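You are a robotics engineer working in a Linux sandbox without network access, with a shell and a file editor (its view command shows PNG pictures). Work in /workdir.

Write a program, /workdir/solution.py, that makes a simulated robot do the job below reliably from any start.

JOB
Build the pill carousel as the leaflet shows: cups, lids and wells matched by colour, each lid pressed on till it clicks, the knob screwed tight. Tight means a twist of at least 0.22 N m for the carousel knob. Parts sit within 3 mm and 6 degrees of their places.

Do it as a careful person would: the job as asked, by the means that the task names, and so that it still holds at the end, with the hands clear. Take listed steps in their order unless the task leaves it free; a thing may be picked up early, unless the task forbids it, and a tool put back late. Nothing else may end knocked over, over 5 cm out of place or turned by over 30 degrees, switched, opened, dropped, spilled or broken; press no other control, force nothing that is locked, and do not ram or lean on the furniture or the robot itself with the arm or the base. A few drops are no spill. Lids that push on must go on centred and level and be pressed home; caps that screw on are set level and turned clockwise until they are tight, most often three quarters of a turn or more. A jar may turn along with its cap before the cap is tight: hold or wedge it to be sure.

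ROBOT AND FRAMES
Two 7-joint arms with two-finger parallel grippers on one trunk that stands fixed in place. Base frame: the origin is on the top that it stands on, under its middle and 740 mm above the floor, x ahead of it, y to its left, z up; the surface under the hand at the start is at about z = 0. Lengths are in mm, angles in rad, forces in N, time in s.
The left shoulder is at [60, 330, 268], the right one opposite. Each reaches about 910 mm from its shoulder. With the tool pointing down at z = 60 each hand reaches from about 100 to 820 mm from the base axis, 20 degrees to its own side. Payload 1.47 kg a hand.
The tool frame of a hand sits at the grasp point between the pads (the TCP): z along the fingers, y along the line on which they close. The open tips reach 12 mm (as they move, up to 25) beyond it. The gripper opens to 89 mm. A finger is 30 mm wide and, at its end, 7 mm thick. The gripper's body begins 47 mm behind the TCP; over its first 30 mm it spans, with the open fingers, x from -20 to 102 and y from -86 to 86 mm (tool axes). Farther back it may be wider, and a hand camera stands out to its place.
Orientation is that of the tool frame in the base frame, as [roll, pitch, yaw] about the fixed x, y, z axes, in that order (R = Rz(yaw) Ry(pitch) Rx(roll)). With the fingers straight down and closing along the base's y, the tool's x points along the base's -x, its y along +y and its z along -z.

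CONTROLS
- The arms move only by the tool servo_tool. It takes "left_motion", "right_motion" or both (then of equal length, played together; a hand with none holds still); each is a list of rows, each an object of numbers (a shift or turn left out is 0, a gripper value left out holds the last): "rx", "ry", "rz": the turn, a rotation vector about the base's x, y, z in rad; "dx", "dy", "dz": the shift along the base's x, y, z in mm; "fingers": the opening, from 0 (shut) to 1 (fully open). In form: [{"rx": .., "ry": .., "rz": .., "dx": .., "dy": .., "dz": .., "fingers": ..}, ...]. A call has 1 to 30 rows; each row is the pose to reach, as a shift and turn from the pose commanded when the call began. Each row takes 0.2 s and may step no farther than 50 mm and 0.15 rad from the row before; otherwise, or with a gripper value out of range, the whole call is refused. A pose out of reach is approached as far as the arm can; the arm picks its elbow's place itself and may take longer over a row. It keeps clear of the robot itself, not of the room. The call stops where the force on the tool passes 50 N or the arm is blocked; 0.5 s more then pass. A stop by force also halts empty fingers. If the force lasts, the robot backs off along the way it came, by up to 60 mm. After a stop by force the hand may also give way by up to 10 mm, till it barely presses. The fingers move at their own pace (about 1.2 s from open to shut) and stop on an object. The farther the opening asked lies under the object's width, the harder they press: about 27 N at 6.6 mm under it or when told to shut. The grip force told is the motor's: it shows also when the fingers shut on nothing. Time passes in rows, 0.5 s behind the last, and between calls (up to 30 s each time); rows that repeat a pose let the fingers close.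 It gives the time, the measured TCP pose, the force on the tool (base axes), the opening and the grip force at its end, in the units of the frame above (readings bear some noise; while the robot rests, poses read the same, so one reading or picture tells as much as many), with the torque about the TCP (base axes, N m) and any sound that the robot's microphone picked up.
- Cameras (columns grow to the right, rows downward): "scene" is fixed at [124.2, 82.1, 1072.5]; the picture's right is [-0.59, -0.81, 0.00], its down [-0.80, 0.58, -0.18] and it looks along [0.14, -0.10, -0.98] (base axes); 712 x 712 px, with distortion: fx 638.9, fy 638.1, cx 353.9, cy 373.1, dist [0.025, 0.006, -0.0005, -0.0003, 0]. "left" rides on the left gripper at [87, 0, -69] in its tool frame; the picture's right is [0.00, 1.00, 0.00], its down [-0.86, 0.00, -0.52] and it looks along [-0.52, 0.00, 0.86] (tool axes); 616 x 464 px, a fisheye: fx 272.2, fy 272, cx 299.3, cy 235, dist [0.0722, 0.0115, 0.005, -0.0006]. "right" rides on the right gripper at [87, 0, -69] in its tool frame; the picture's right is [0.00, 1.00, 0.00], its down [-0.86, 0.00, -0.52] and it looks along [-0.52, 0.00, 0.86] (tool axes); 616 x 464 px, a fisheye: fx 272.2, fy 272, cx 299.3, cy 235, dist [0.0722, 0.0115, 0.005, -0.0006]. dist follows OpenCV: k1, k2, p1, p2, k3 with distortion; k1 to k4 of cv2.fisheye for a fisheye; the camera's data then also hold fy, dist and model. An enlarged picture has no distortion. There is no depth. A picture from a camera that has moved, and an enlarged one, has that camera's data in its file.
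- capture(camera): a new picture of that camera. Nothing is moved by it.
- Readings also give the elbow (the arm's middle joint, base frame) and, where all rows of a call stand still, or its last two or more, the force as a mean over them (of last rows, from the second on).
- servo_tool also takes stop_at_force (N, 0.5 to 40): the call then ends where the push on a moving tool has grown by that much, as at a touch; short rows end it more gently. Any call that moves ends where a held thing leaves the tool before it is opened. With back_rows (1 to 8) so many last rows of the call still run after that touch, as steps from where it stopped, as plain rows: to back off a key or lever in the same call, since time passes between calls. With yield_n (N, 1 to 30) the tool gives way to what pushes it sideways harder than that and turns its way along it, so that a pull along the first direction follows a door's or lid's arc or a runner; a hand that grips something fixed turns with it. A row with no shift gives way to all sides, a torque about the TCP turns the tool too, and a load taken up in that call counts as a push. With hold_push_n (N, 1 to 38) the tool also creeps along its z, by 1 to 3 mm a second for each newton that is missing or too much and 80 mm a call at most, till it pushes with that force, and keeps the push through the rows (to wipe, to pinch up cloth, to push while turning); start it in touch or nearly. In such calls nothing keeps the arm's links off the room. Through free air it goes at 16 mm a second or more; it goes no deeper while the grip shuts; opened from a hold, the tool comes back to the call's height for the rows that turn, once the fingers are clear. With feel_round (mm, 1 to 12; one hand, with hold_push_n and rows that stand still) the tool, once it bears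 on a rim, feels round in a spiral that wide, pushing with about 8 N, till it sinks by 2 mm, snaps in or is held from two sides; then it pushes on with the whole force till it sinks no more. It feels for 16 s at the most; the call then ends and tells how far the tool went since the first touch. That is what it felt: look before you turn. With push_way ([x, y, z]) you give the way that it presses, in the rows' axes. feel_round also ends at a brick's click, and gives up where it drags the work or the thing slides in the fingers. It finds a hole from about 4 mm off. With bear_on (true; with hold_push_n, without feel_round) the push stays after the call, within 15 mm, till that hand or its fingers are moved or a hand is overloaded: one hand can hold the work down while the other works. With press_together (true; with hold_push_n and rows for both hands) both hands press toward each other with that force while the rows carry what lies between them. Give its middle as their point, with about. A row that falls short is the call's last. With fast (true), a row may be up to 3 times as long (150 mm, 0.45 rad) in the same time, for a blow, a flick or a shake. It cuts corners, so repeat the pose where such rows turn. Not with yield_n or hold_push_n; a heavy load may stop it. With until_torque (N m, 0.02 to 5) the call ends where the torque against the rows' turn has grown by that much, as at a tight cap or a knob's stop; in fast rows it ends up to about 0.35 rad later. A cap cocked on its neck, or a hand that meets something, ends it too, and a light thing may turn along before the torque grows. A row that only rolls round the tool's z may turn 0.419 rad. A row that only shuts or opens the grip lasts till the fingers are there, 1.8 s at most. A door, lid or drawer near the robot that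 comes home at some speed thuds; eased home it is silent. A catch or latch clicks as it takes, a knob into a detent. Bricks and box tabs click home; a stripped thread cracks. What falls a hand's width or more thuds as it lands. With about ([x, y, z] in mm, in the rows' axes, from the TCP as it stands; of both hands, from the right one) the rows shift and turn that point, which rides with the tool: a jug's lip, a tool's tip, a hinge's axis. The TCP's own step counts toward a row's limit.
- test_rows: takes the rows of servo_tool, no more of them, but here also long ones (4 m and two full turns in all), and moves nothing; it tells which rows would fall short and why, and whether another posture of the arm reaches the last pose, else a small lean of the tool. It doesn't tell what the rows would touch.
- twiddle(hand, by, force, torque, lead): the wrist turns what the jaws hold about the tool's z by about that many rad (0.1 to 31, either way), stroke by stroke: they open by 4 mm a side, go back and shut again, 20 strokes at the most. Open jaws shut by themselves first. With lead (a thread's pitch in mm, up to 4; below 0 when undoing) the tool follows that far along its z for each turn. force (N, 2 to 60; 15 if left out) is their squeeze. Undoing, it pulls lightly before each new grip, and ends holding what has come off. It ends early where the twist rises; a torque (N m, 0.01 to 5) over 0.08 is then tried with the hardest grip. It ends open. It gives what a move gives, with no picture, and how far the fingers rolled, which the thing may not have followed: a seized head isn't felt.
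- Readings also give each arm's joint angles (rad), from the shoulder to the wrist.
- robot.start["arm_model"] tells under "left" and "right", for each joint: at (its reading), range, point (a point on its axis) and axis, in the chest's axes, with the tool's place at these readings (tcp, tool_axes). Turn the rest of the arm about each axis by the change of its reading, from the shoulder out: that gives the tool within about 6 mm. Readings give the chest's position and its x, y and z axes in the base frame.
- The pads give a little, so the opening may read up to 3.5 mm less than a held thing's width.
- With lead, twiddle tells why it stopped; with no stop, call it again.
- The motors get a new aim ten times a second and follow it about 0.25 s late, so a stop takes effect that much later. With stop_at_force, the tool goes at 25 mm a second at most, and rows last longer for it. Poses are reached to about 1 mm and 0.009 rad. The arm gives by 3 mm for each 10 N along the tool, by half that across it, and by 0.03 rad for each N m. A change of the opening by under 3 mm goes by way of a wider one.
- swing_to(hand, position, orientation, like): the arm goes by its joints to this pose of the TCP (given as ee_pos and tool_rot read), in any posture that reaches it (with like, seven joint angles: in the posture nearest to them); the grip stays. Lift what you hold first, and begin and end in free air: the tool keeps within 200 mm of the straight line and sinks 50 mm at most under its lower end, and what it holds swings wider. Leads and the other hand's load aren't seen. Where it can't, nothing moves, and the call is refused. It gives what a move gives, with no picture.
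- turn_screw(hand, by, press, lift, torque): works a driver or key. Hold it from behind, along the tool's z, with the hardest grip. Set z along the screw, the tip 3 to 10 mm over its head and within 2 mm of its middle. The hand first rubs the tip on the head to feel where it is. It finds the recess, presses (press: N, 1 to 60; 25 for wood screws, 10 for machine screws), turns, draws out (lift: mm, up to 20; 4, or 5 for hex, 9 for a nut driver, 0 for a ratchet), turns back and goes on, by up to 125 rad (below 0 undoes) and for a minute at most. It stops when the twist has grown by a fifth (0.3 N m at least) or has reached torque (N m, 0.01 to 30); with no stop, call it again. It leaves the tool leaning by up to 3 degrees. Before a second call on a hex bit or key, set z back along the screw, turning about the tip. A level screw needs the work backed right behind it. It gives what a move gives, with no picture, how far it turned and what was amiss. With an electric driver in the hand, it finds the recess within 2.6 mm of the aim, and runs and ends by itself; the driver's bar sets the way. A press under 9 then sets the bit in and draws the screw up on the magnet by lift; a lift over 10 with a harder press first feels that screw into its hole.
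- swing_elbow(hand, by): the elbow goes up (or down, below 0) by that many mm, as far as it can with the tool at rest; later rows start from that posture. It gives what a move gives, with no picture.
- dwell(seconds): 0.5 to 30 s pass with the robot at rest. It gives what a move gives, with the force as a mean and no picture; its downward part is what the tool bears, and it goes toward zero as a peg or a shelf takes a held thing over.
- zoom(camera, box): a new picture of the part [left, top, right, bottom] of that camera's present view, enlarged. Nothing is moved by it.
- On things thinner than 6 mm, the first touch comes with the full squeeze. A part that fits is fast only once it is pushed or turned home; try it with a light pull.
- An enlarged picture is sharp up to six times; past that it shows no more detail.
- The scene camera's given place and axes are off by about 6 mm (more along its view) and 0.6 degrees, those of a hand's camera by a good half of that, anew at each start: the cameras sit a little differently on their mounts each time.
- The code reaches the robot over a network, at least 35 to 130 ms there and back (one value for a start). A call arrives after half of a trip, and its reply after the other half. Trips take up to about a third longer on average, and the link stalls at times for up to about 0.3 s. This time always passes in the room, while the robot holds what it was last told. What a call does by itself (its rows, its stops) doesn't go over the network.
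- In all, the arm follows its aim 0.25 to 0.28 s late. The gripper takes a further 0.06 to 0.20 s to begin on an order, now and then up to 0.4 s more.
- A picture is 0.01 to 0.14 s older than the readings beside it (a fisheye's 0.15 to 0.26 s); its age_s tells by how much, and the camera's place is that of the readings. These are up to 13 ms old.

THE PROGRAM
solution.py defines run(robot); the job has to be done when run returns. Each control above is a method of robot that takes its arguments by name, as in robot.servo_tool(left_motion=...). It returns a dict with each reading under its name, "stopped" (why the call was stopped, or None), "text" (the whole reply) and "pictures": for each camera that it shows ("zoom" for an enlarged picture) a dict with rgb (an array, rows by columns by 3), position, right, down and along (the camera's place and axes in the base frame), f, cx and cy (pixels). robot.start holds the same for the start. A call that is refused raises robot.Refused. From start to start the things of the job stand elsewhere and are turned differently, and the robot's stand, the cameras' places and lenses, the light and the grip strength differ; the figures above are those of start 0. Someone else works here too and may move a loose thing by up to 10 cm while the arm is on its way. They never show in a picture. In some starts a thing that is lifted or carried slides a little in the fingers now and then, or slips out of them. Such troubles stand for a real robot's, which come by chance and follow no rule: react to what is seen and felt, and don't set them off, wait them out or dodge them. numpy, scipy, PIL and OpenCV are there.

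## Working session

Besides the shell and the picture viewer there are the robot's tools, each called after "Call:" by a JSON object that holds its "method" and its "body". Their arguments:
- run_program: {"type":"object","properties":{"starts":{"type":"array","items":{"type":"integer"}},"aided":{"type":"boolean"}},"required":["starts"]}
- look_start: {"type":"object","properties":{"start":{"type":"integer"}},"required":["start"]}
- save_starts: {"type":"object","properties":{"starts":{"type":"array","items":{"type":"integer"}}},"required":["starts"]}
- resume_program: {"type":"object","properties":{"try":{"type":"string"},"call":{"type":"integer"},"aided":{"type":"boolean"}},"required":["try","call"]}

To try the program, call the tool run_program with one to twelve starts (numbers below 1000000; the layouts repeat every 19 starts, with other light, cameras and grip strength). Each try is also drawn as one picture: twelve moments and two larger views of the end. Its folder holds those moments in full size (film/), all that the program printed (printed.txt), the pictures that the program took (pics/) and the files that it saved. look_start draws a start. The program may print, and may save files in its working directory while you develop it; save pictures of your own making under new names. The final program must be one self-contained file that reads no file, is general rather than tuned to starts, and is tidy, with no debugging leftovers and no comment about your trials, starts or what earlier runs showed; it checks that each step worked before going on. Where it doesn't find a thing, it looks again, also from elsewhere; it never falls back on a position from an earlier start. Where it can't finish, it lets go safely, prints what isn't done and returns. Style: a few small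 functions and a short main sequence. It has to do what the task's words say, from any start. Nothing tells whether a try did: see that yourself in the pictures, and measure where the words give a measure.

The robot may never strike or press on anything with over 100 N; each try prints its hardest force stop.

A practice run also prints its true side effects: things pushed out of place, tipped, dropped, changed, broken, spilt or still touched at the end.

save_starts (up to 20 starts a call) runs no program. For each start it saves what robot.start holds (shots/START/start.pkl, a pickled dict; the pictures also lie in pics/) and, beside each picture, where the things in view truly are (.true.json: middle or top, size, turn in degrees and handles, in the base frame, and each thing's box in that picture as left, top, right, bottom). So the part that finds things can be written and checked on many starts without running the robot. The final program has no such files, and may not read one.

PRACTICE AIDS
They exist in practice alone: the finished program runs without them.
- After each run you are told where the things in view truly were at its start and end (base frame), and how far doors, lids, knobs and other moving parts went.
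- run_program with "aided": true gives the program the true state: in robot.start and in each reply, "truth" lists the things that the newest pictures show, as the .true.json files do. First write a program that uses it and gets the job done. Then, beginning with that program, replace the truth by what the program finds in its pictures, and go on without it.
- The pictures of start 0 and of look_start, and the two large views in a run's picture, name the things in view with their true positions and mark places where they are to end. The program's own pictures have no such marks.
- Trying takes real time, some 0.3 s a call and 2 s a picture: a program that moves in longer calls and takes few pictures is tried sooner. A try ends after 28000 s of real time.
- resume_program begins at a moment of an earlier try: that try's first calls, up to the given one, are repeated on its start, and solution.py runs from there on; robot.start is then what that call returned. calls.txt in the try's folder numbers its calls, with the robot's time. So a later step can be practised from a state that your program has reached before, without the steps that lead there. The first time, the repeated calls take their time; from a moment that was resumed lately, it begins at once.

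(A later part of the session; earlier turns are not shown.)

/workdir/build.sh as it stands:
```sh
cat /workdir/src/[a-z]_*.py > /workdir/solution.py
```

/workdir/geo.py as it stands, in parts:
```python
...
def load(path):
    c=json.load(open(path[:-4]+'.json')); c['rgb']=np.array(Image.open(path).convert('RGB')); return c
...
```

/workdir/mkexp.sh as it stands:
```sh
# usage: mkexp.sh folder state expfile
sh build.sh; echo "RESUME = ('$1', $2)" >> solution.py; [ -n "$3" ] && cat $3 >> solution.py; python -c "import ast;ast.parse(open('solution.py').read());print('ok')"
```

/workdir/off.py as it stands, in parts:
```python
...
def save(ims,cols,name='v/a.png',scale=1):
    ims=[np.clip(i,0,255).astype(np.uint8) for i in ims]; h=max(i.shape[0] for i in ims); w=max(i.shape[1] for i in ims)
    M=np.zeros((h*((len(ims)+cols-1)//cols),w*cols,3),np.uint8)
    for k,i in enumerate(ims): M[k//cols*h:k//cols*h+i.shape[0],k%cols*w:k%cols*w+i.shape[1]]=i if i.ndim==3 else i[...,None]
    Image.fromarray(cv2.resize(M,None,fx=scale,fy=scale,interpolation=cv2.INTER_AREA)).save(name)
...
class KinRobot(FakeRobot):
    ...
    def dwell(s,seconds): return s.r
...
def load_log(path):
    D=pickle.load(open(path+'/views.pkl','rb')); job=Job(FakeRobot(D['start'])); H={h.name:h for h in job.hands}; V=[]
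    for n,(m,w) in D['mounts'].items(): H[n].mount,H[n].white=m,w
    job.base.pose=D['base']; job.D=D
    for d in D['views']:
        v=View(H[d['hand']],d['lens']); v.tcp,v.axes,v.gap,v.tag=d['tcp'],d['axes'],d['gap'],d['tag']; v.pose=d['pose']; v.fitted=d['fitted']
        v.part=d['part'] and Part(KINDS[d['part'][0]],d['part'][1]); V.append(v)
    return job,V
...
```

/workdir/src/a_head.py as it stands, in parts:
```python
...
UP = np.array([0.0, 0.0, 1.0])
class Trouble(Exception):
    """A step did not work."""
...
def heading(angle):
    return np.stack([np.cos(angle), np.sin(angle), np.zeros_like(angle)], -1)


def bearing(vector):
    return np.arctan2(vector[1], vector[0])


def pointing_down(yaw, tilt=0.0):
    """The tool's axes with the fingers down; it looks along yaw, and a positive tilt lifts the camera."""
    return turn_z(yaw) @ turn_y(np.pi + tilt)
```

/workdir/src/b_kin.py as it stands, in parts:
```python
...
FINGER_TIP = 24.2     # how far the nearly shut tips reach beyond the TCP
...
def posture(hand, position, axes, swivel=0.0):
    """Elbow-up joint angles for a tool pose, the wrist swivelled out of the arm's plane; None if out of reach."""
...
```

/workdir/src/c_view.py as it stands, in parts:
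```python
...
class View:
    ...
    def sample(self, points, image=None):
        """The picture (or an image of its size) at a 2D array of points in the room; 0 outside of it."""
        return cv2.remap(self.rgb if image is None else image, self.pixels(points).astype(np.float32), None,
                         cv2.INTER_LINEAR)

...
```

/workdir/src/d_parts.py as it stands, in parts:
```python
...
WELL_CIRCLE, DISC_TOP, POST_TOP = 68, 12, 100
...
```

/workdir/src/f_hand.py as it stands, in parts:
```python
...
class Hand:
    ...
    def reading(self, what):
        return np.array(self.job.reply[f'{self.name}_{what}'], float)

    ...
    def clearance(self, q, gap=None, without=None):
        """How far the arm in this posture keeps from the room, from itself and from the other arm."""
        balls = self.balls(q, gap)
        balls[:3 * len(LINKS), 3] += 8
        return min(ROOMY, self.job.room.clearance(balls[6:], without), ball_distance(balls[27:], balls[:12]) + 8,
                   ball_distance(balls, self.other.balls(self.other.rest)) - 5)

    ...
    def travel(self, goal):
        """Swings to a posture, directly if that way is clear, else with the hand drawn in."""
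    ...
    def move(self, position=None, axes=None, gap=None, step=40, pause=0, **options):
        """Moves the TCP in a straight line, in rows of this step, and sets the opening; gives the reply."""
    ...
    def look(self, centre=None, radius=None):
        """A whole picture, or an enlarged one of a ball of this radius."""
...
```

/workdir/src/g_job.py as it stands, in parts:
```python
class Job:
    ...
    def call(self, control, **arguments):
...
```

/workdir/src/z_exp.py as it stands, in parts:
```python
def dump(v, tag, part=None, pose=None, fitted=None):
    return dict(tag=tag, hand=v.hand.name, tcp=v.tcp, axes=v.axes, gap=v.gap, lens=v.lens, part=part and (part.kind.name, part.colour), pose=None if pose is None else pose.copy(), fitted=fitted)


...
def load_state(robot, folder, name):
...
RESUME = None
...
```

View /workdir/runs/019_start11/film.png

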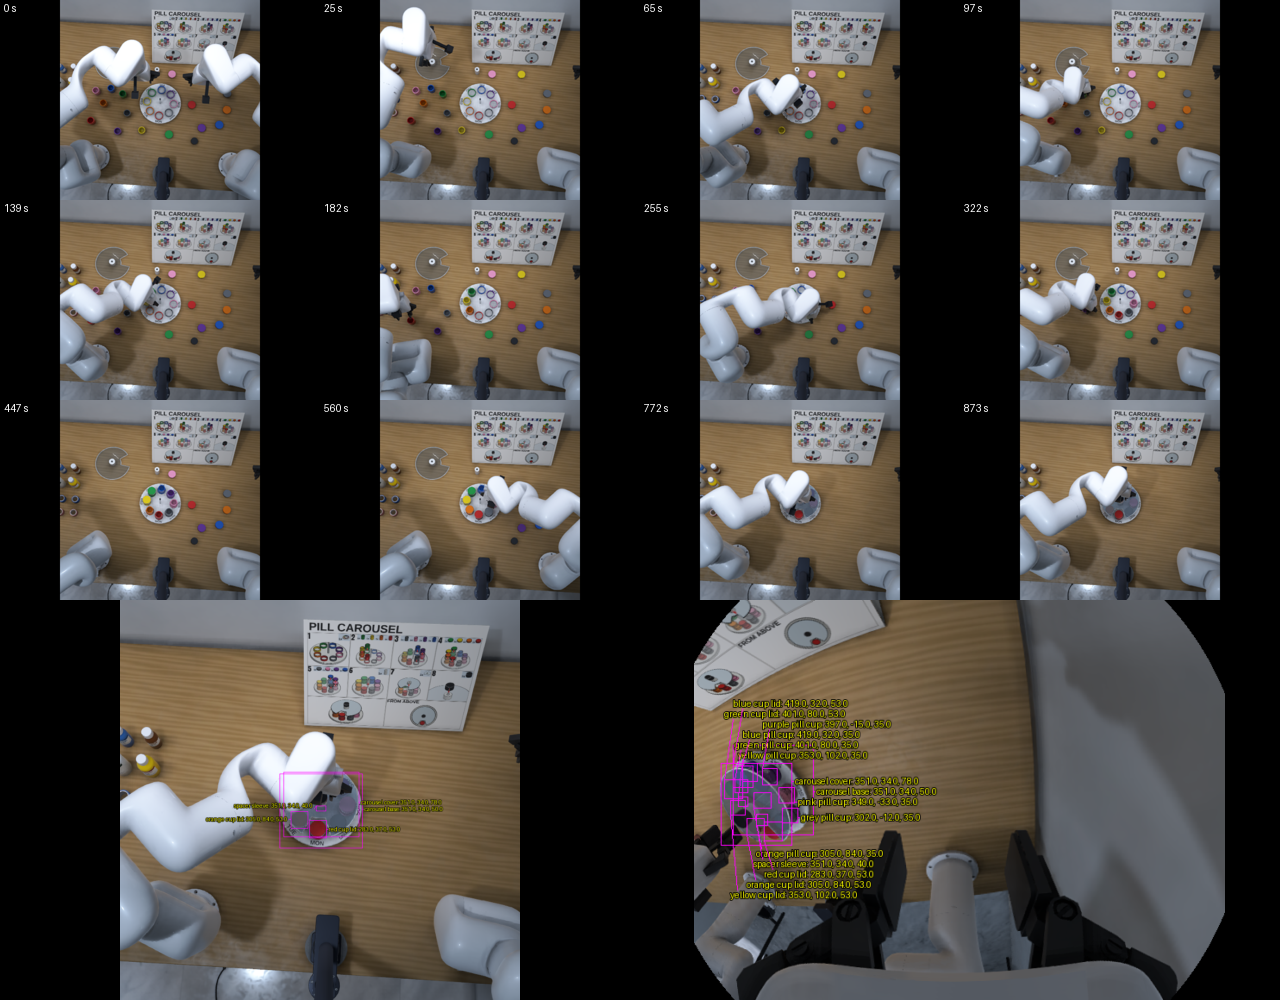

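```bash
cd /workdir; tail -5 runs/019_start11/calls.txt; cat > e2.py <<'E'
def run(robot):
    r = robot.servo_tool(left_motion=[dict(fingers=0)])
    def T(): 
        r = robot.dwell(seconds=1); return r['left_wrist_torque'][2], r['left_tool_rot'][2], r['left_wrist_force'][2], r['left_finger_gap'], r['left_grasp_force']
    print(T())
    for k in range(14):
        r = robot.servo_tool(left_motion=[dict(rz=0.01)]); print('undo', T(), [l for l in r['text'].split('\n') if 'heard' in l])
    for k in range(24):
        r = robot.servo_tool(left_motion=[dict(rz=-0.03)]); print('tighten', T(), [l for l in r['text'].split('\n') if 'heard' in l])
    robot.servo_tool(left_motion=[dict(fingers=0.6)])
E
cp e2.py solution.py
```

```text
418 706.1 s servo_tool
419 771.5 s twiddle
420 835.2 s twiddle
421 871.5 s twiddle
422 872.8 s servo_tool
```

Call:
{"method": "resume_program", "body": {"try": "019_start11", "call": 421}}

```text
start 11: the program ran to its end; ended at 972 s after 79 calls; force stops 0; side effects: none; picture: runs/020_start11/film.png
truly, at the start (base frame, mm): carousel base middle [351.0, 34.0, 50.0], turned -92.0 degrees; red pill cup middle [237.0, 373.0, 21.0], turned 60.0 degrees; orange pill cup middle [330.0, 321.0, 21.0], turned -114.0 degrees; yellow pill cup middle [202.0, 117.0, 21.0], turned -60.0 degrees; green pill cup middle [384.0, 228.0, 21.0], turned -127.0 degrees; blue pill cup middle [410.0, 290.0, 21.0], turned 76.0 degrees; purple pill cup middle [191.0, 235.0, 21.0], turned 37.0 degrees; pink pill cup middle [393.0, 366.0, 21.0], turned 87.0 degrees; grey pill cup middle [285.0, 197.0, 21.0], turned 134.0 degrees; spacer sleeve middle [519.0, 60.0, 26.0], turned 109.0 degrees; carousel cover middle [560.0, 301.0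, 13.0], turned -100.0 degrees; red cup lid middle [352.0, -127.0, 7.0], turned 114.0 degrees; orange cup lid middle [336.0, -306.0, 7.0], turned -99.0 degrees; yellow cup lid middle [519.0, -173.0, 7.0], turned 89.0 degrees; green cup lid middle [192.0, -19.0, 7.0], turned -117.0 degrees; blue cup lid middle [256.0, -268.0, 7.0], turned -124.0 degrees
truly, at the end (base frame, mm): carousel base middle [350.0, 36.0, 50.0], turned -93.0 degrees; red pill cup middle [282.0, 40.0, 35.0], turned -79.0 degrees; orange pill cup middle [305.0, 87.0, 35.0], turned -102.0 degrees; yellow pill cup middle [354.0, 104.0, 35.0], turned -34.0 degrees; green pill cup middle [400.0, 82.0, 35.0], turned -161.0 degrees; blue pill cup middle [418.0, 32.0, 35.0], turned -2.0 degrees; purple pill cup middle [395.0, -14.0, 35.0], turned 80.0 degrees; pink pill cup middle [346.0, -31.0, 35.0], turned 54.0 degrees; grey pill cup middle [299.0, -9.0, 35.0], turned 86.0 degrees; spacer sleeve middle [350.0, 36.0, 40.0], turned 114.0 degrees; carousel cover middle [349.0, 36.0, 78.0], turned 153.0 degrees; red cup lid middle [282.0, 40.0, 53.0], turned 154.0 degrees; orange cup lid middle [305.0, 87.0, 53.0], turned -73.0 degrees; yellow cup lid middle [354.0, 104.0, 53.0], turned 130.0 degrees; green cup lid middle [400.0, 82.0, 53.0], turned -75.0 degrees; blue cup lid middle [418.0, 32.0, 53.0], turned -142.0 degrees
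(0.19, -0.166, 0.3, 33.1, 27.9)
undo (-0.07, -0.162, -0.1, 33.1, 27.9) []
undo (-0.14, -0.154, -0.4, 33.1, 28.4) []
undo (-0.43, -0.143, 0.1, 33.1, 28.1) []
undo (-0.36, -0.135, 1.3, 33.1, 27.9) []
undo (-0.23, -0.124, -1.1, 33.1, 28.1) []
undo (-0.25, -0.115, 0.6, 33.1, 27.6) []
undo (-0.42, -0.106, 0.6, 33.1, 28.3) []
undo (-0.25, -0.096, 0.4, 33.1, 27.9) []
undo (-0.17, -0.087, 0.0, 33.1, 28.0) []
undo (-0.23, -0.079, 0.6, 33.1, 27.8) []
undo (-0.39, -0.068, 0.6, 33.1, 27.7) []
undo (-0.36, -0.057, 0.9, 33.1, 27.8) []
undo (-0.36, -0.046, 0.3, 33.5, 28.0) []
undo (-0.25, -0.037, 0.0, 33.5, 27.7) []
tighten (0.18, -0.051, 0.3, 33.2, 28.3) []
tighten (0.12, -0.077, 0.6, 33.2, 27.5) []
tighten (0.24, -0.106, -0.7, 33.2, 28.2) []
tighten (0.16, -0.134, -0.6, 33.6, 27.5) []
tighten (0.34, -0.162, 0.3, 33.6, 27.7) []
tighten (0.23, -0.195, 0.2, 33.6, 27.5) []
tighten (0.24, -0.223, 0.2, 33.6, 28.3) []
tighten (0.3, -0.257, 0.0, 33.6, 28.2) []
tighten (0.36, -0.288, -0.2, 33.6, 27.5) []
tighten (0.09, -0.321, 0.3, 33.6, 27.7) []
tighten (0.01, -0.349, -1.0, 33.6, 27.8) []
tighten (0.08, -0.382, 0.0, 34.0, 27.7) []
tighten (0.28, -0.408, -0.6, 34.0, 27.9) []
tighten (-0.07, -0.442, 0.6, 34.0, 27.6) []
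tighten (0.02, -0.47, 0.3, 34.0, 28.4) []
tighten (0.24, -0.506, 0.6, 34.0, 28.1) []
tighten (-0.05, -0.53, -0.4, 33.7, 28.2) []
tighten (0.19, -0.56, 0.2, 33.7, 28.0) []
tighten (0.11, -0.597, 0.0, 33.7, 28.1) []
tighten (-0.06, -0.621, 0.7, 33.7, 27.8) []
tighten (0.03, -0.653, -0.3, 33.7, 27.8) []
tighten (0.22, -0.677, 0.4, 33.7, 28.1) []
tighten (-0.01, -0.707, 0.4, 33.7, 27.9) []
tighten (-0.11, -0.742, -1.3, 33.7, 27.9) []
```

```bash
cd /workdir; cat > e2.py <<'E'
import numpy as np
np.set_printoptions(precision=2,suppress=True,linewidth=200)
def run(robot):
    def T(n=6): return np.array([robot.dwell(seconds=0.5)['left_wrist_torque'][2] for _ in range(n)])
    def K():
        r = robot.zoom(camera='left', box=[270,290,330,350])
        return [(t.get('name'), t.get('centre'), t.get('yaw')) for t in r['truth'] if any(w in t.get('name','') for w in ('knob','base','cover'))]
    print('open', T()); print(K())
    r = robot.servo_tool(left_motion=[dict(fingers=0)])
    print('shut', T(), K())
    for k in range(8):
        r = robot.servo_tool(left_motion=[dict(rz=-0.05),dict(rz=-0.1)]); print('tighten', r['left_tool_rot'][2], T(), K(), [l for l in r['text'].split('\n') if 'heard' in l])
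    robot.servo_tool(left_motion=[dict(fingers=0.6)])
    print(K())
E
cp e2.py solution.py; python -c "
import json;print(json.load(open('shots/11/pics/000_scene.true.json')))" | cut -c1-500
```

```text
{'time_s': 0.0, 'things': [{'name': 'carousel base', 'centre': [351.0, 34.0, 50.0], 'size': [212.0, 212.0, 100.0], 'yaw': -92.0, 'tilt': 0, 'foot_top_z': [0.0, 100.0], 'box': [284, 297, 431, 441]}, {'name': 'red pill cup', 'centre': [237.0, 373.0, 21.0], 'size': [34.0, 34.0, 42.0], 'yaw': 60.0, 'tilt': 0, 'foot_top_z': [0.0, 42.0], 'box': [96, 416, 127, 445]}, {'name': 'orange pill cup', 'centre': [330.0, 321.0, 21.0], 'size': [34.0, 34.0, 42.0], 'yaw': -114.0, 'tilt': 0, 'foot_top_z': [0.0, 42.
```

Call:
{"method": "resume_program", "body": {"try": "019_start11", "call": 421, "aided": true}}

```text
start 11: the program ran to its end; ended at 953 s after 81 calls; force stops 0; side effects: none; picture: runs/021_start11/film.png
truly, at the start (base frame, mm): carousel base middle [351.0, 34.0, 50.0], turned -92.0 degrees; red pill cup middle [237.0, 373.0, 21.0], turned 60.0 degrees; orange pill cup middle [330.0, 321.0, 21.0], turned -114.0 degrees; yellow pill cup middle [202.0, 117.0, 21.0], turned -60.0 degrees; green pill cup middle [384.0, 228.0, 21.0], turned -127.0 degrees; blue pill cup middle [410.0, 290.0, 21.0], turned 76.0 degrees; purple pill cup middle [191.0, 235.0, 21.0], turned 37.0 degrees; pink pill cup middle [393.0, 366.0, 21.0], turned 87.0 degrees; grey pill cup middle [285.0, 197.0, 21.0], turned 134.0 degrees; spacer sleeve middle [519.0, 60.0, 26.0], turned 109.0 degrees; carousel cover middle [560.0, 301.0, 13.0], turned -100.0 degrees; red cup lid middle [352.0, -127.0, 7.0], turned 114.0 degrees; orange cup lid middle [336.0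, -306.0, 7.0], turned -99.0 degrees; yellow cup lid middle [519.0, -173.0, 7.0], turned 89.0 degrees; green cup lid middle [192.0, -19.0, 7.0], turned -117.0 degrees; blue cup lid middle [256.0, -268.0, 7.0], turned -124.0 degrees
truly, at the end (base frame, mm): carousel base middle [350.0, 35.0, 50.0], turned -93.0 degrees; red pill cup middle [282.0, 39.0, 35.0], turned -79.0 degrees; orange pill cup middle [305.0, 86.0, 35.0], turned -102.0 degrees; yellow pill cup middle [354.0, 103.0, 35.0], turned -34.0 degrees; green pill cup middle [401.0, 81.0, 35.0], turned -161.0 degrees; blue pill cup middle [419.0, 32.0, 35.0], turned -2.0 degrees; purple pill cup middle [396.0, -15.0, 35.0], turned 80.0 degrees; pink pill cup middle [347.0, -32.0, 35.0], turned 54.0 degrees; grey pill cup middle [300.0, -10.0, 35.0], turned 86.0 degrees; spacer sleeve middle [351.0, 35.0, 40.0], turned 114.0 degrees; carousel cover middle [350.0, 35.0, 78.0], turned 153.0 degrees; red cup lid middle [282.0, 39.0, 53.0], turned 154.0 degrees; orange cup lid middle [305.0, 86.0, 53.0], turned -73.0 degrees; yellow cup lid middle [354.0, 103.0, 53.0], turned 130.0 degrees; green cup lid middle [401.0, 81.0, 53.0], turned -75.0 degrees; blue cup lid middle [419.0, 32.0, 53.0], turned -142.0 degrees
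open [ 0.04  0.01  0.   -0.03 -0.01  0.  ]
[('carousel base', [350.0, 35.0, 50.0], -91.0), ('carousel cover', [350.0, 34.0, 78.0], 155.0)]
shut [-0.2   0.12 -0.17 -0.22  0.   -0.07] [('carousel base', [350.0, 35.0, 50.0], -91.0), ('carousel cover', [350.0, 34.0, 78.0], 155.0)]
tighten -0.242 [ 0.38  0.04  0.24  0.14 -0.01  0.02] [('carousel base', [349.0, 35.0, 50.0], -92.0), ('carousel cover', [349.0, 34.0, 78.0], 154.0)] []
tighten -0.354 [ 0.08  0.15  0.16  0.18 -0.03 -0.04] [('carousel base', [350.0, 35.0, 50.0], -92.0), ('carousel cover', [350.0, 34.0, 78.0], 154.0)] []
tighten -0.45 [ 0.32  0.18 -0.11  0.17 -0.16  0.04] [('carousel base', [350.0, 35.0, 50.0], -92.0), ('carousel cover', [350.0, 35.0, 78.0], 154.0)] []
tighten -0.555 [-0.03  0.12 -0.27  0.17 -0.26 -0.1 ] [('carousel base', [350.0, 35.0, 50.0], -92.0), ('carousel cover', [350.0, 35.0, 78.0], 154.0)] []
tighten -0.655 [ 0.23 -0.27  0.02 -0.33 -0.22 -0.03] [('carousel base', [350.0, 35.0, 50.0], -92.0), ('carousel cover', [350.0, 35.0, 78.0], 154.0)] []
tighten -0.749 [ 0.34 -0.1  -0.2  -0.29 -0.15 -0.09] [('carousel base', [350.0, 35.0, 50.0], -92.0), ('carousel cover', [350.0, 35.0, 78.0], 154.0)] []
tighten -0.852 [ 0.3   0.02  0.34 -0.1  -0.05 -0.07] [('carousel base', [350.0, 35.0, 50.0], -93.0), ('carousel cover', [350.0, 35.0, 78.0], 153.0)] []
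tighten -0.953 [ 0.16  0.24  0.22 -0.13  0.14 -0.1 ] [('carousel base', [350.0, 35.0, 50.0], -93.0), ('carousel cover', [350.0, 35.0, 78.0], 153.0)] []
[('carousel base', [350.0, 35.0, 50.0], -93.0), ('carousel cover', [350.0, 35.0, 78.0], 153.0)]
```

```bash
cd /workdir; ls runs/021_start11/pics/*zoom*.png | head -20; python - <<'E'
import glob,numpy as np
from PIL import Image
fs=sorted(glob.glob('runs/021_start11/pics/*zoom*.png'))[-11:]
ims=[np.clip(np.array(Image.open(f).resize((300,300)))[...,:3]*3.0,0,255).astype(np.uint8) for f in fs]+[np.zeros((300,300,3),np.uint8)]
Image.fromarray(np.vstack([np.hstack(ims[:6]),np.hstack(ims[6:])])).save('v/a.png')
E
```

```text
runs/021_start11/pics/480_zoom.png
runs/021_start11/pics/489_zoom.png
runs/021_start11/pics/497_zoom.png
runs/021_start11/pics/505_zoom.png
runs/021_start11/pics/513_zoom.png
runs/021_start11/pics/521_zoom.png
runs/021_start11/pics/530_zoom.png
runs/021_start11/pics/538_zoom.png
runs/021_start11/pics/546_zoom.png
runs/021_start11/pics/554_zoom.png
runs/021_start11/pics/556_zoom.png
```

View /workdir/v/a.png

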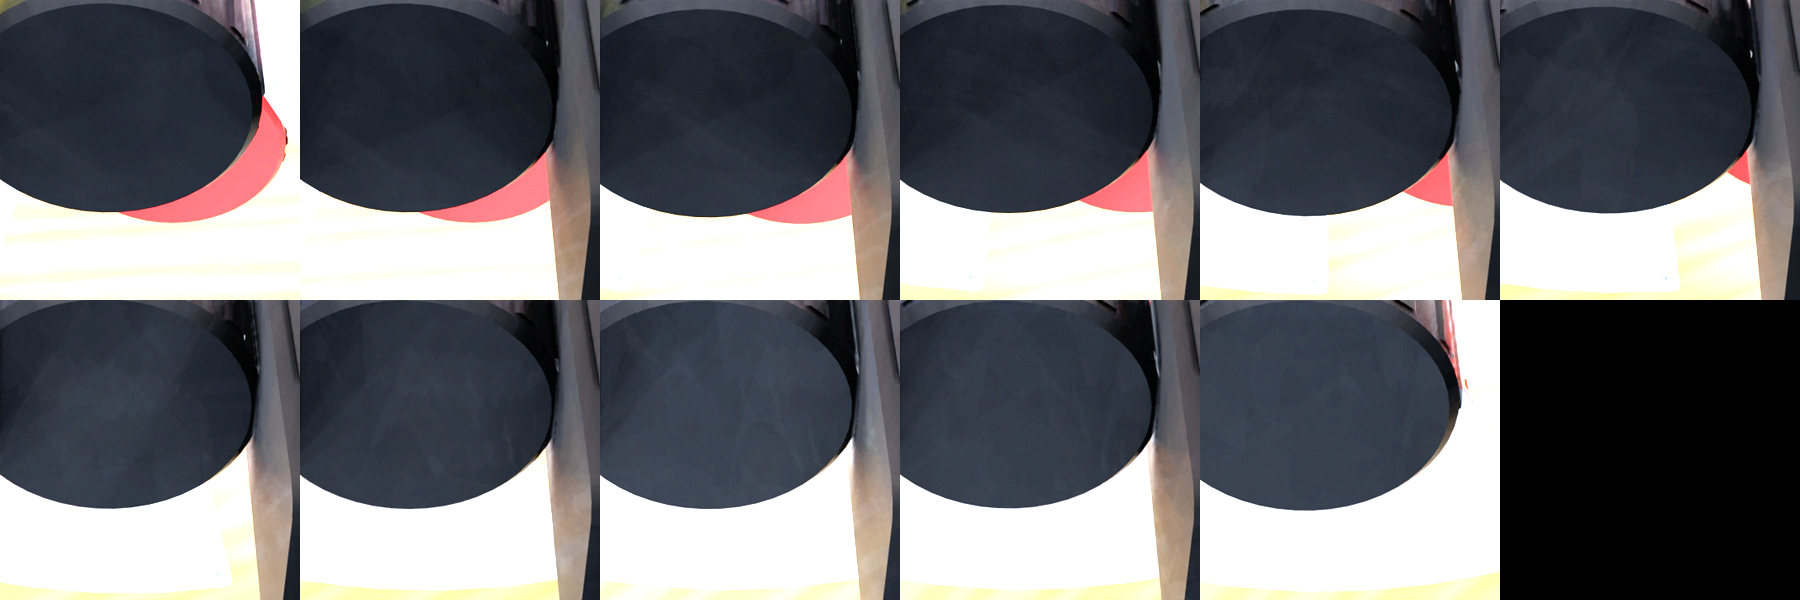

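```bash
cd /workdir; cat > e1.py <<'E'
def run(robot):
    job = load_state(robot, *RESUME)
    hand = next(h for h in job.hands if h.held); hand.held = None
    job.call('dwell', seconds=0.5); hand.commanded = hand.position, hand.axes
    def roll(a, n=None, **o):
        n = n or int(abs(a) / 0.3) + 1
        return job.call('servo_tool', left_motion=[dict(rz=a * k / n, dz=(0.2 * a * k / n) * (a < 0)) for k in range(1, n + 1)], **o)
    def T(n=8): return np.array([job.call('dwell', seconds=0.5)['left_wrist_torque'][2] for _ in range(n)])
    roll(5.2); hand.move(gap=0)
    total = 0; strips = []
    for a in [1.5, 1.0] + [0.15] * 16:
        roll(-a); total += a; t = T()
        v = hand.look(np.r_[hand.position[:2], 102], 24); job.log.append(dump(v, 'knob'))
        print('%.2f' % total, 'mean %.2f sd %.2f' % (t.mean(), t.std()), hand.gap, hand.position, hand.reading('wrist_force'))
    hand.move(gap=50)
    pickle.dump(dict(start=job.robot.start, views=job.log, moves=job.moves, mounts={h.name: (h.mount, h.white) for h in job.hands}, base=job.base.pose), open('views.pkl', 'wb'))
E
sh mkexp.sh 018_start11 19 e1.py
```

```text
ok
```

Call:
{"method": "resume_program", "body": {"try": "019_start11", "call": 420}}

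```text
start 11: the program ran to its end; ended at 1027 s after 184 calls; force stops 0; side effects: none; picture: runs/022_start11/film.png
truly, at the start (base frame, mm): carousel base middle [351.0, 34.0, 50.0], turned -92.0 degrees; red pill cup middle [237.0, 373.0, 21.0], turned 60.0 degrees; orange pill cup middle [330.0, 321.0, 21.0], turned -114.0 degrees; yellow pill cup middle [202.0, 117.0, 21.0], turned -60.0 degrees; green pill cup middle [384.0, 228.0, 21.0], turned -127.0 degrees; blue pill cup middle [410.0, 290.0, 21.0], turned 76.0 degrees; purple pill cup middle [191.0, 235.0, 21.0], turned 37.0 degrees; pink pill cup middle [393.0, 366.0, 21.0], turned 87.0 degrees; grey pill cup middle [285.0, 197.0, 21.0], turned 134.0 degrees; spacer sleeve middle [519.0, 60.0, 26.0], turned 109.0 degrees; carousel cover middle [560.0, 301.0, 13.0], turned -100.0 degrees; red cup lid middle [352.0, -127.0, 7.0], turned 114.0 degrees; orange cup lid middle [336.0, -306.0, 7.0], turned -99.0 degrees; yellow cup lid middle [519.0, -173.0, 7.0], turned 89.0 degrees; green cup lid middle [192.0, -19.0, 7.0], turned -117.0 degrees; blue cup lid middle [256.0, -268.0, 7.0], turned -124.0 degrees
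truly, at the end (base frame, mm): carousel base middle [352.0, 35.0, 50.0], turned -106.0 degrees; red pill cup middle [286.0, 53.0, 35.0], turned -91.0 degrees; orange pill cup middle [318.0, 94.0, 35.0], turned -114.0 degrees; yellow pill cup middle [370.0, 100.0, 35.0], turned -46.0 degrees; green pill cup middle [411.0, 68.0, 35.0], turned -173.0 degrees; blue pill cup middle [418.0, 16.0, 35.0], turned -14.0 degrees; purple pill cup middle [385.0, -24.0, 35.0], turned 67.0 degrees; pink pill cup middle [334.0, -31.0, 35.0], turned 42.0 degrees; grey pill cup middle [293.0, 1.0, 35.0], turned 74.0 degrees; spacer sleeve middle [352.0, 34.0, 40.0], turned 101.0 degrees; carousel cover middle [351.0, 34.0, 78.0], turned 140.0 degrees; red cup lid middle [286.0, 53.0, 53.0], turned 142.0 degrees; orange cup lid middle [318.0, 94.0, 53.0], turned -85.0 degrees; yellow cup lid middle [370.0, 100.0, 53.0], turned 118.0 degrees; green cup lid middle [411.0, 68.0, 53.0], turned -88.0 degrees; blue cup lid middle [418.0, 16.0, 53.0], turned -154.0 degrees
1.50 mean 0.03 sd 0.02 33.4 [351.   34.3 123.3] [ 2.6 -0.6  0.1]
2.50 mean 0.02 sd 0.03 33.4 [350.9  34.2 123.1] [ 3.9 -1.4 -0.8]
2.65 mean 0.00 sd 0.02 33.4 [350.8  33.8 123. ] [3.5 0.6 0.6]
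2.80 mean 0.01 sd 0.02 33.4 [350.8  33.8 123. ] [3.8 0.1 1.3]
2.95 mean -0.02 sd 0.03 33.4 [350.7  33.8 123. ] [ 0.4 -0.2  0.1]
3.10 mean -0.02 sd 0.02 33.4 [350.7  33.8 122.9] [-0.2  0.2  0.5]
3.25 mean 0.00 sd 0.01 33.4 [350.7  33.8 122.9] [0.3 0.1 0. ]
3.40 mean 0.03 sd 0.02 33.4 [350.6  33.8 122.9] [ 2.4 -1.4  0.2]
3.55 mean 0.02 sd 0.03 33.4 [350.6  33.7 122.9] [ 0.2  0.3 -1.5]
3.70 mean 0.06 sd 0.02 33.4 [350.5  33.7 122.8] [-0.3 -0.5 -0.6]
3.85 mean 0.09 sd 0.02 33.4 [350.   34.5 123.1] [-0.7  0.   0.5]
4.00 mean 0.10 sd 0.03 33.4 [349.6  34.8 123.3] [-2.2 -1.6 -0.1]
4.15 mean 0.14 sd 0.07 33.9 [350.6  35.3 123.5] [-0.3  3.5  0.3]
4.30 mean 0.01 sd 0.07 33.8 [349.5  34.3 123.4] [-1.6 -1.5  0.5]
4.45 mean 0.07 sd 0.06 33.1 [350.4  34.7 123.7] [-0.3  4.5  0.7]
4.60 mean 0.13 sd 0.09 33.1 [350.5  34.5 123.6] [ 0.2 -0.4 -0.3]
4.75 mean 0.05 sd 0.09 33.6 [351.1  34.7 123.6] [ 1.7  1.2 -0.2]
4.90 mean 0.12 sd 0.10 34.1 [349.7  34.6 123.5] [-3.7  1.1  0.3]
```

```bash
cd /workdir; export OMP_NUM_THREADS=1; cat > t4.py <<'E'
from off import *
import sys
job,V=load_log(sys.argv[1]); V=[v for v in V if v.tag=='knob']
rows=[]
for v in V:
    a=np.radians(np.arange(0,360,0.25)); z=np.arange(112,86,-0.75)
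    P=v.tcp*(1,1,0)+16.7*heading(a)[None]+z[:,None,None]*UP
    im=v.sample(P)*3; im*=(np.cos(a-v.hand.yaw*0-bearing(v.eye-v.tcp))>0.45)[None,:,None]; rows.append(im)
save(rows+[np.hstack([cv2.resize(v.lens['rgb']*2.5,(360,360)) for v in V[::len(V)//4+1]])],1) if 0 else save([np.vstack(rows+[np.hstack([cv2.resize(V[k].lens['rgb']*2.5,(360,360)) for k in (0,len(V)//2,-3,-1)])])],1)
E
python t4.py runs/022_start11
```

```text
(no output)
```

View /workdir/v/a.png

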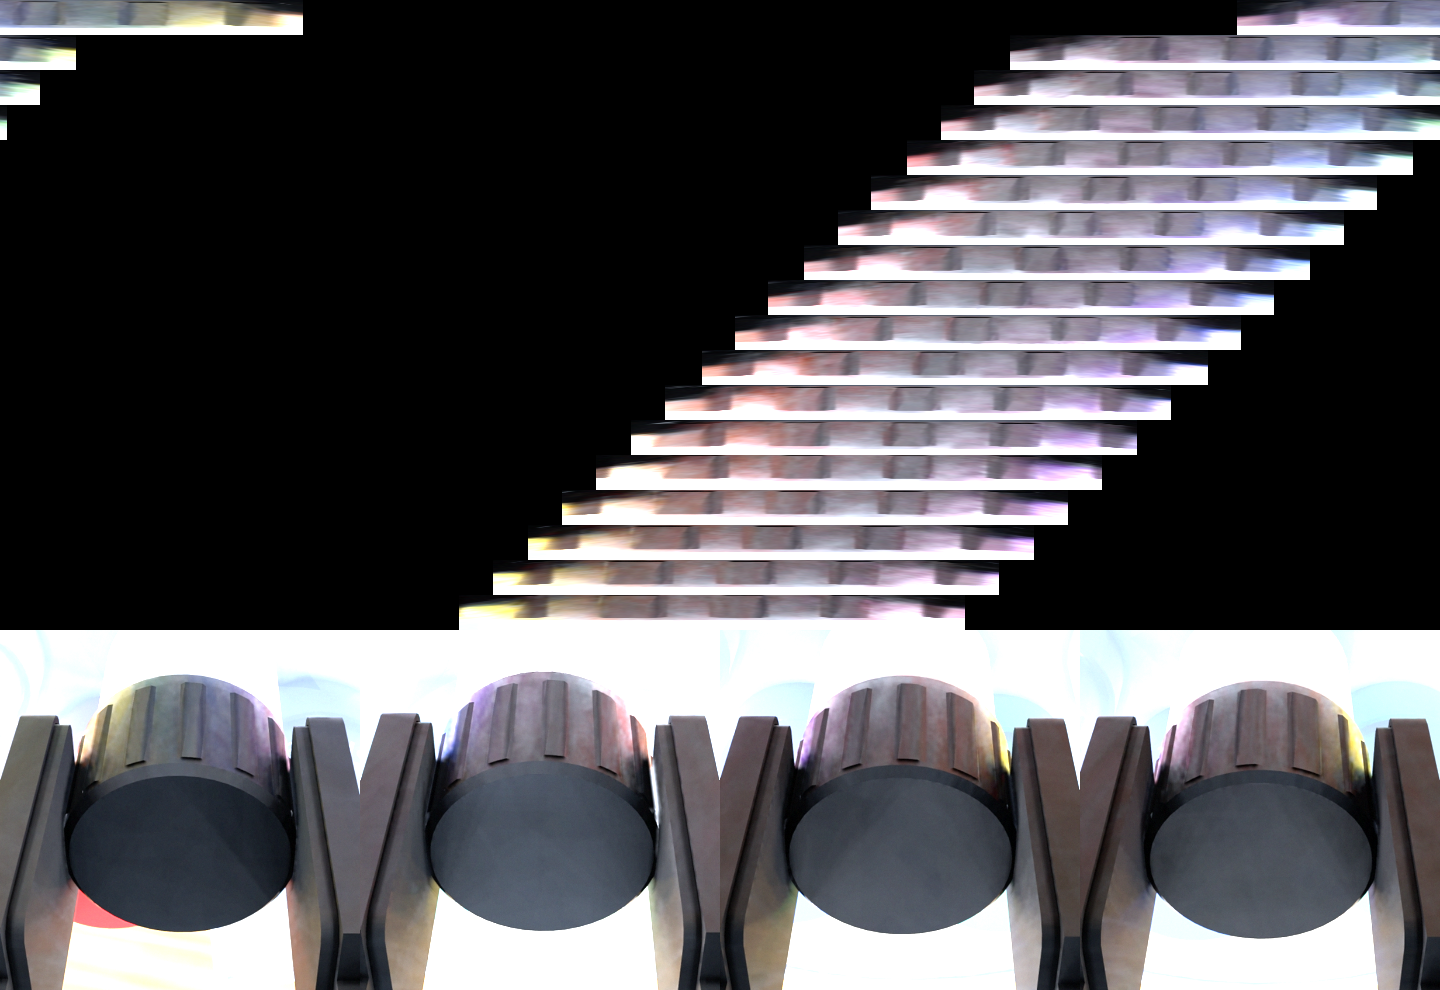

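```bash
cd /workdir; cat > src/i_knob.py <<'E'
# ---------------------------------------------------------------- the knob

def hold_base(job, hand):
    """Presses the base's rim onto the table with the shut finger tips, between two wells; gives the way back."""
    plans = []
    for index, swivel in product(range(8), (0, 0.4, -0.4)):
        outward = heading(job.base.pose[3] + (index + 0.5) * np.pi / 4)
        axes = pointing_down(bearing(-outward), -0.65)
        touch = job.base.pose[:3] + 100 * outward + DISC_TOP * UP - axes @ (15, 0, FINGER_TIP)
        low, high = (posture(hand, touch - back * axes[:, 2], axes, swivel) for back in (0, 170))
        if low is not None and high is not None:
            room = min(hand.clearance(q, 0, job.base) for q in (low, (low + high) / 2, high))
            plans += [(3 * abs(swivel) + abs(low[4]) + abs(low[5] - 0.6) - room, index, touch, high)] * int(room > 4)
    if not plans:
        raise Trouble(f'the {hand.name} hand has no room to hold the base')
    *_, touch, high = min(plans, key=lambda plan: plan[:2])
    print('  hold', [(round(p[0], 1), p[1]) for p in plans], touch, high)  #DBG
    hand.move(gap=0)
    hand.travel(high)
    away, along = hand.commanded[0], hand.commanded[1][:, 2]
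    hand.move(touch - 100 * along, step=20)
    for goal, must_touch in (touch - 4 * along, False), (touch - 4 * along - 8 * UP, True):
        if bool(hand.move(goal, step=4, stop_at_force=5)['stopped']) != must_touch:
            hand.move(away, step=20)
            raise Trouble(f'the {hand.name} hand does not find the rim of the base')
    hand.move(pause=8, hold_push_n=15, push_way=[0, 0, -1], bear_on=True)
    print('  holding', hand.position - touch, hand.reading('wrist_force'))  #DBG
    return away


E
cat > e1.py <<'E'
def run(robot):
    job = load_state(robot, *RESUME)
    hand = next(h for h in job.hands if h.held); hand.held = None
    job.call('dwell', seconds=0.5); hand.commanded = hand.position, hand.axes
    hand.rest = hand.joints
    away = hold_base(job, hand.other)
    print('calls', job.calls - 418 + 420)
    def roll(a, n=None, **o):
        n = n or int(abs(a) / 0.3) + 1
        return job.call('servo_tool', left_motion=[dict(rz=a * k / n, dz=(0.2 * a * k / n) * (a < 0)) for k in range(1, n + 1)], **o)
    def T(n=8): return np.array([job.call('dwell', seconds=0.5)['left_wrist_torque'][2] for _ in range(n)])
    roll(5.2); hand.move(gap=0)
    total = 0; strips = []
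    for a in [2, 1.4] + [0.1] * 14:
        roll(-a); total += a; t = T()
        v = hand.look(np.r_[hand.position[:2], 102], 24); job.log.append(dump(v, 'knob'))
        print('%.2f' % total, 'mean %.2f sd %.2f' % (t.mean(), t.std()), hand.gap, hand.position, hand.reading('wrist_force'), hand.other.reading('wrist_force'))
    hand.move(gap=50)
    pickle.dump(dict(start=job.robot.start, views=job.log, moves=job.moves, mounts={h.name: (h.mount, h.white) for h in job.hands}, base=job.base.pose), open('views.pkl', 'wb'))
E
sh mkexp.sh 018_start11 19 e1.py
```

```text
ok
```

Call:
{"method": "resume_program", "body": {"try": "019_start11", "call": 420}}

```text
start 11: the program crashed; ended at 837 s after 1 calls; force stops 0; side effects: none; picture: runs/023_start11/film.png
truly, at the start (base frame, mm): carousel base middle [351.0, 34.0, 50.0], turned -92.0 degrees; red pill cup middle [237.0, 373.0, 21.0], turned 60.0 degrees; orange pill cup middle [330.0, 321.0, 21.0], turned -114.0 degrees; yellow pill cup middle [202.0, 117.0, 21.0], turned -60.0 degrees; green pill cup middle [384.0, 228.0, 21.0], turned -127.0 degrees; blue pill cup middle [410.0, 290.0, 21.0], turned 76.0 degrees; purple pill cup middle [191.0, 235.0, 21.0], turned 37.0 degrees; pink pill cup middle [393.0, 366.0, 21.0], turned 87.0 degrees; grey pill cup middle [285.0, 197.0, 21.0], turned 134.0 degrees; spacer sleeve middle [519.0, 60.0, 26.0], turned 109.0 degrees; carousel cover middle [560.0, 301.0, 13.0], turned -100.0 degrees; red cup lid middle [352.0, -127.0, 7.0], turned 114.0 degrees; orange cup lid middle [336.0, -306.0, 7.0], turned -99.0 degrees; yellow cup lid middle [519.0, -173.0, 7.0], turned 89.0 degrees; green cup lid middle [192.0, -19.0, 7.0], turned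 -117.0 degrees; blue cup lid middle [256.0, -268.0, 7.0], turned -124.0 degrees
truly, at the end (base frame, mm): carousel base middle [351.0, 34.0, 50.0], turned -92.0 degrees; red pill cup middle [283.0, 37.0, 35.0], turned -78.0 degrees; orange pill cup middle [305.0, 84.0, 35.0], turned -101.0 degrees; yellow pill cup middle [354.0, 102.0, 35.0], turned -33.0 degrees; green pill cup middle [401.0, 80.0, 35.0], turned -160.0 degrees; blue pill cup middle [419.0, 31.0, 35.0], turned -1.0 degrees; purple pill cup middle [397.0, -15.0, 35.0], turned 81.0 degrees; pink pill cup middle [348.0, -33.0, 35.0], turned 55.0 degrees; grey pill cup middle [301.0, -12.0, 35.0], turned 87.0 degrees; spacer sleeve middle [351.0, 34.0, 40.0], turned 115.0 degrees; carousel cover middle [351.0, 34.0, 79.0], turned 154.0 degrees; red cup lid middle [283.0, 37.0, 53.0], turned 155.0 degrees; orange cup lid middle [305.0, 84.0, 53.0], turned -72.0 degrees; yellow cup lid middle [354.0, 102.0, 53.0], turned 131.0 degrees; green cup lid middle [401.0, 80.0, 53.0], turned -75.0 degrees; blue cup lid middle [419.0, 31.0, 53.0], turned -141.0 degrees
Traceback (most recent call last):
  File "solution.py", line 1063, in run
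    away = hold_base(job, hand.other)
  File "solution.py", line 994, in hold_base
    raise Trouble(f'the {hand.name} hand has no room to hold the base')
<run_path>.Trouble: the right hand has no room to hold the base
```

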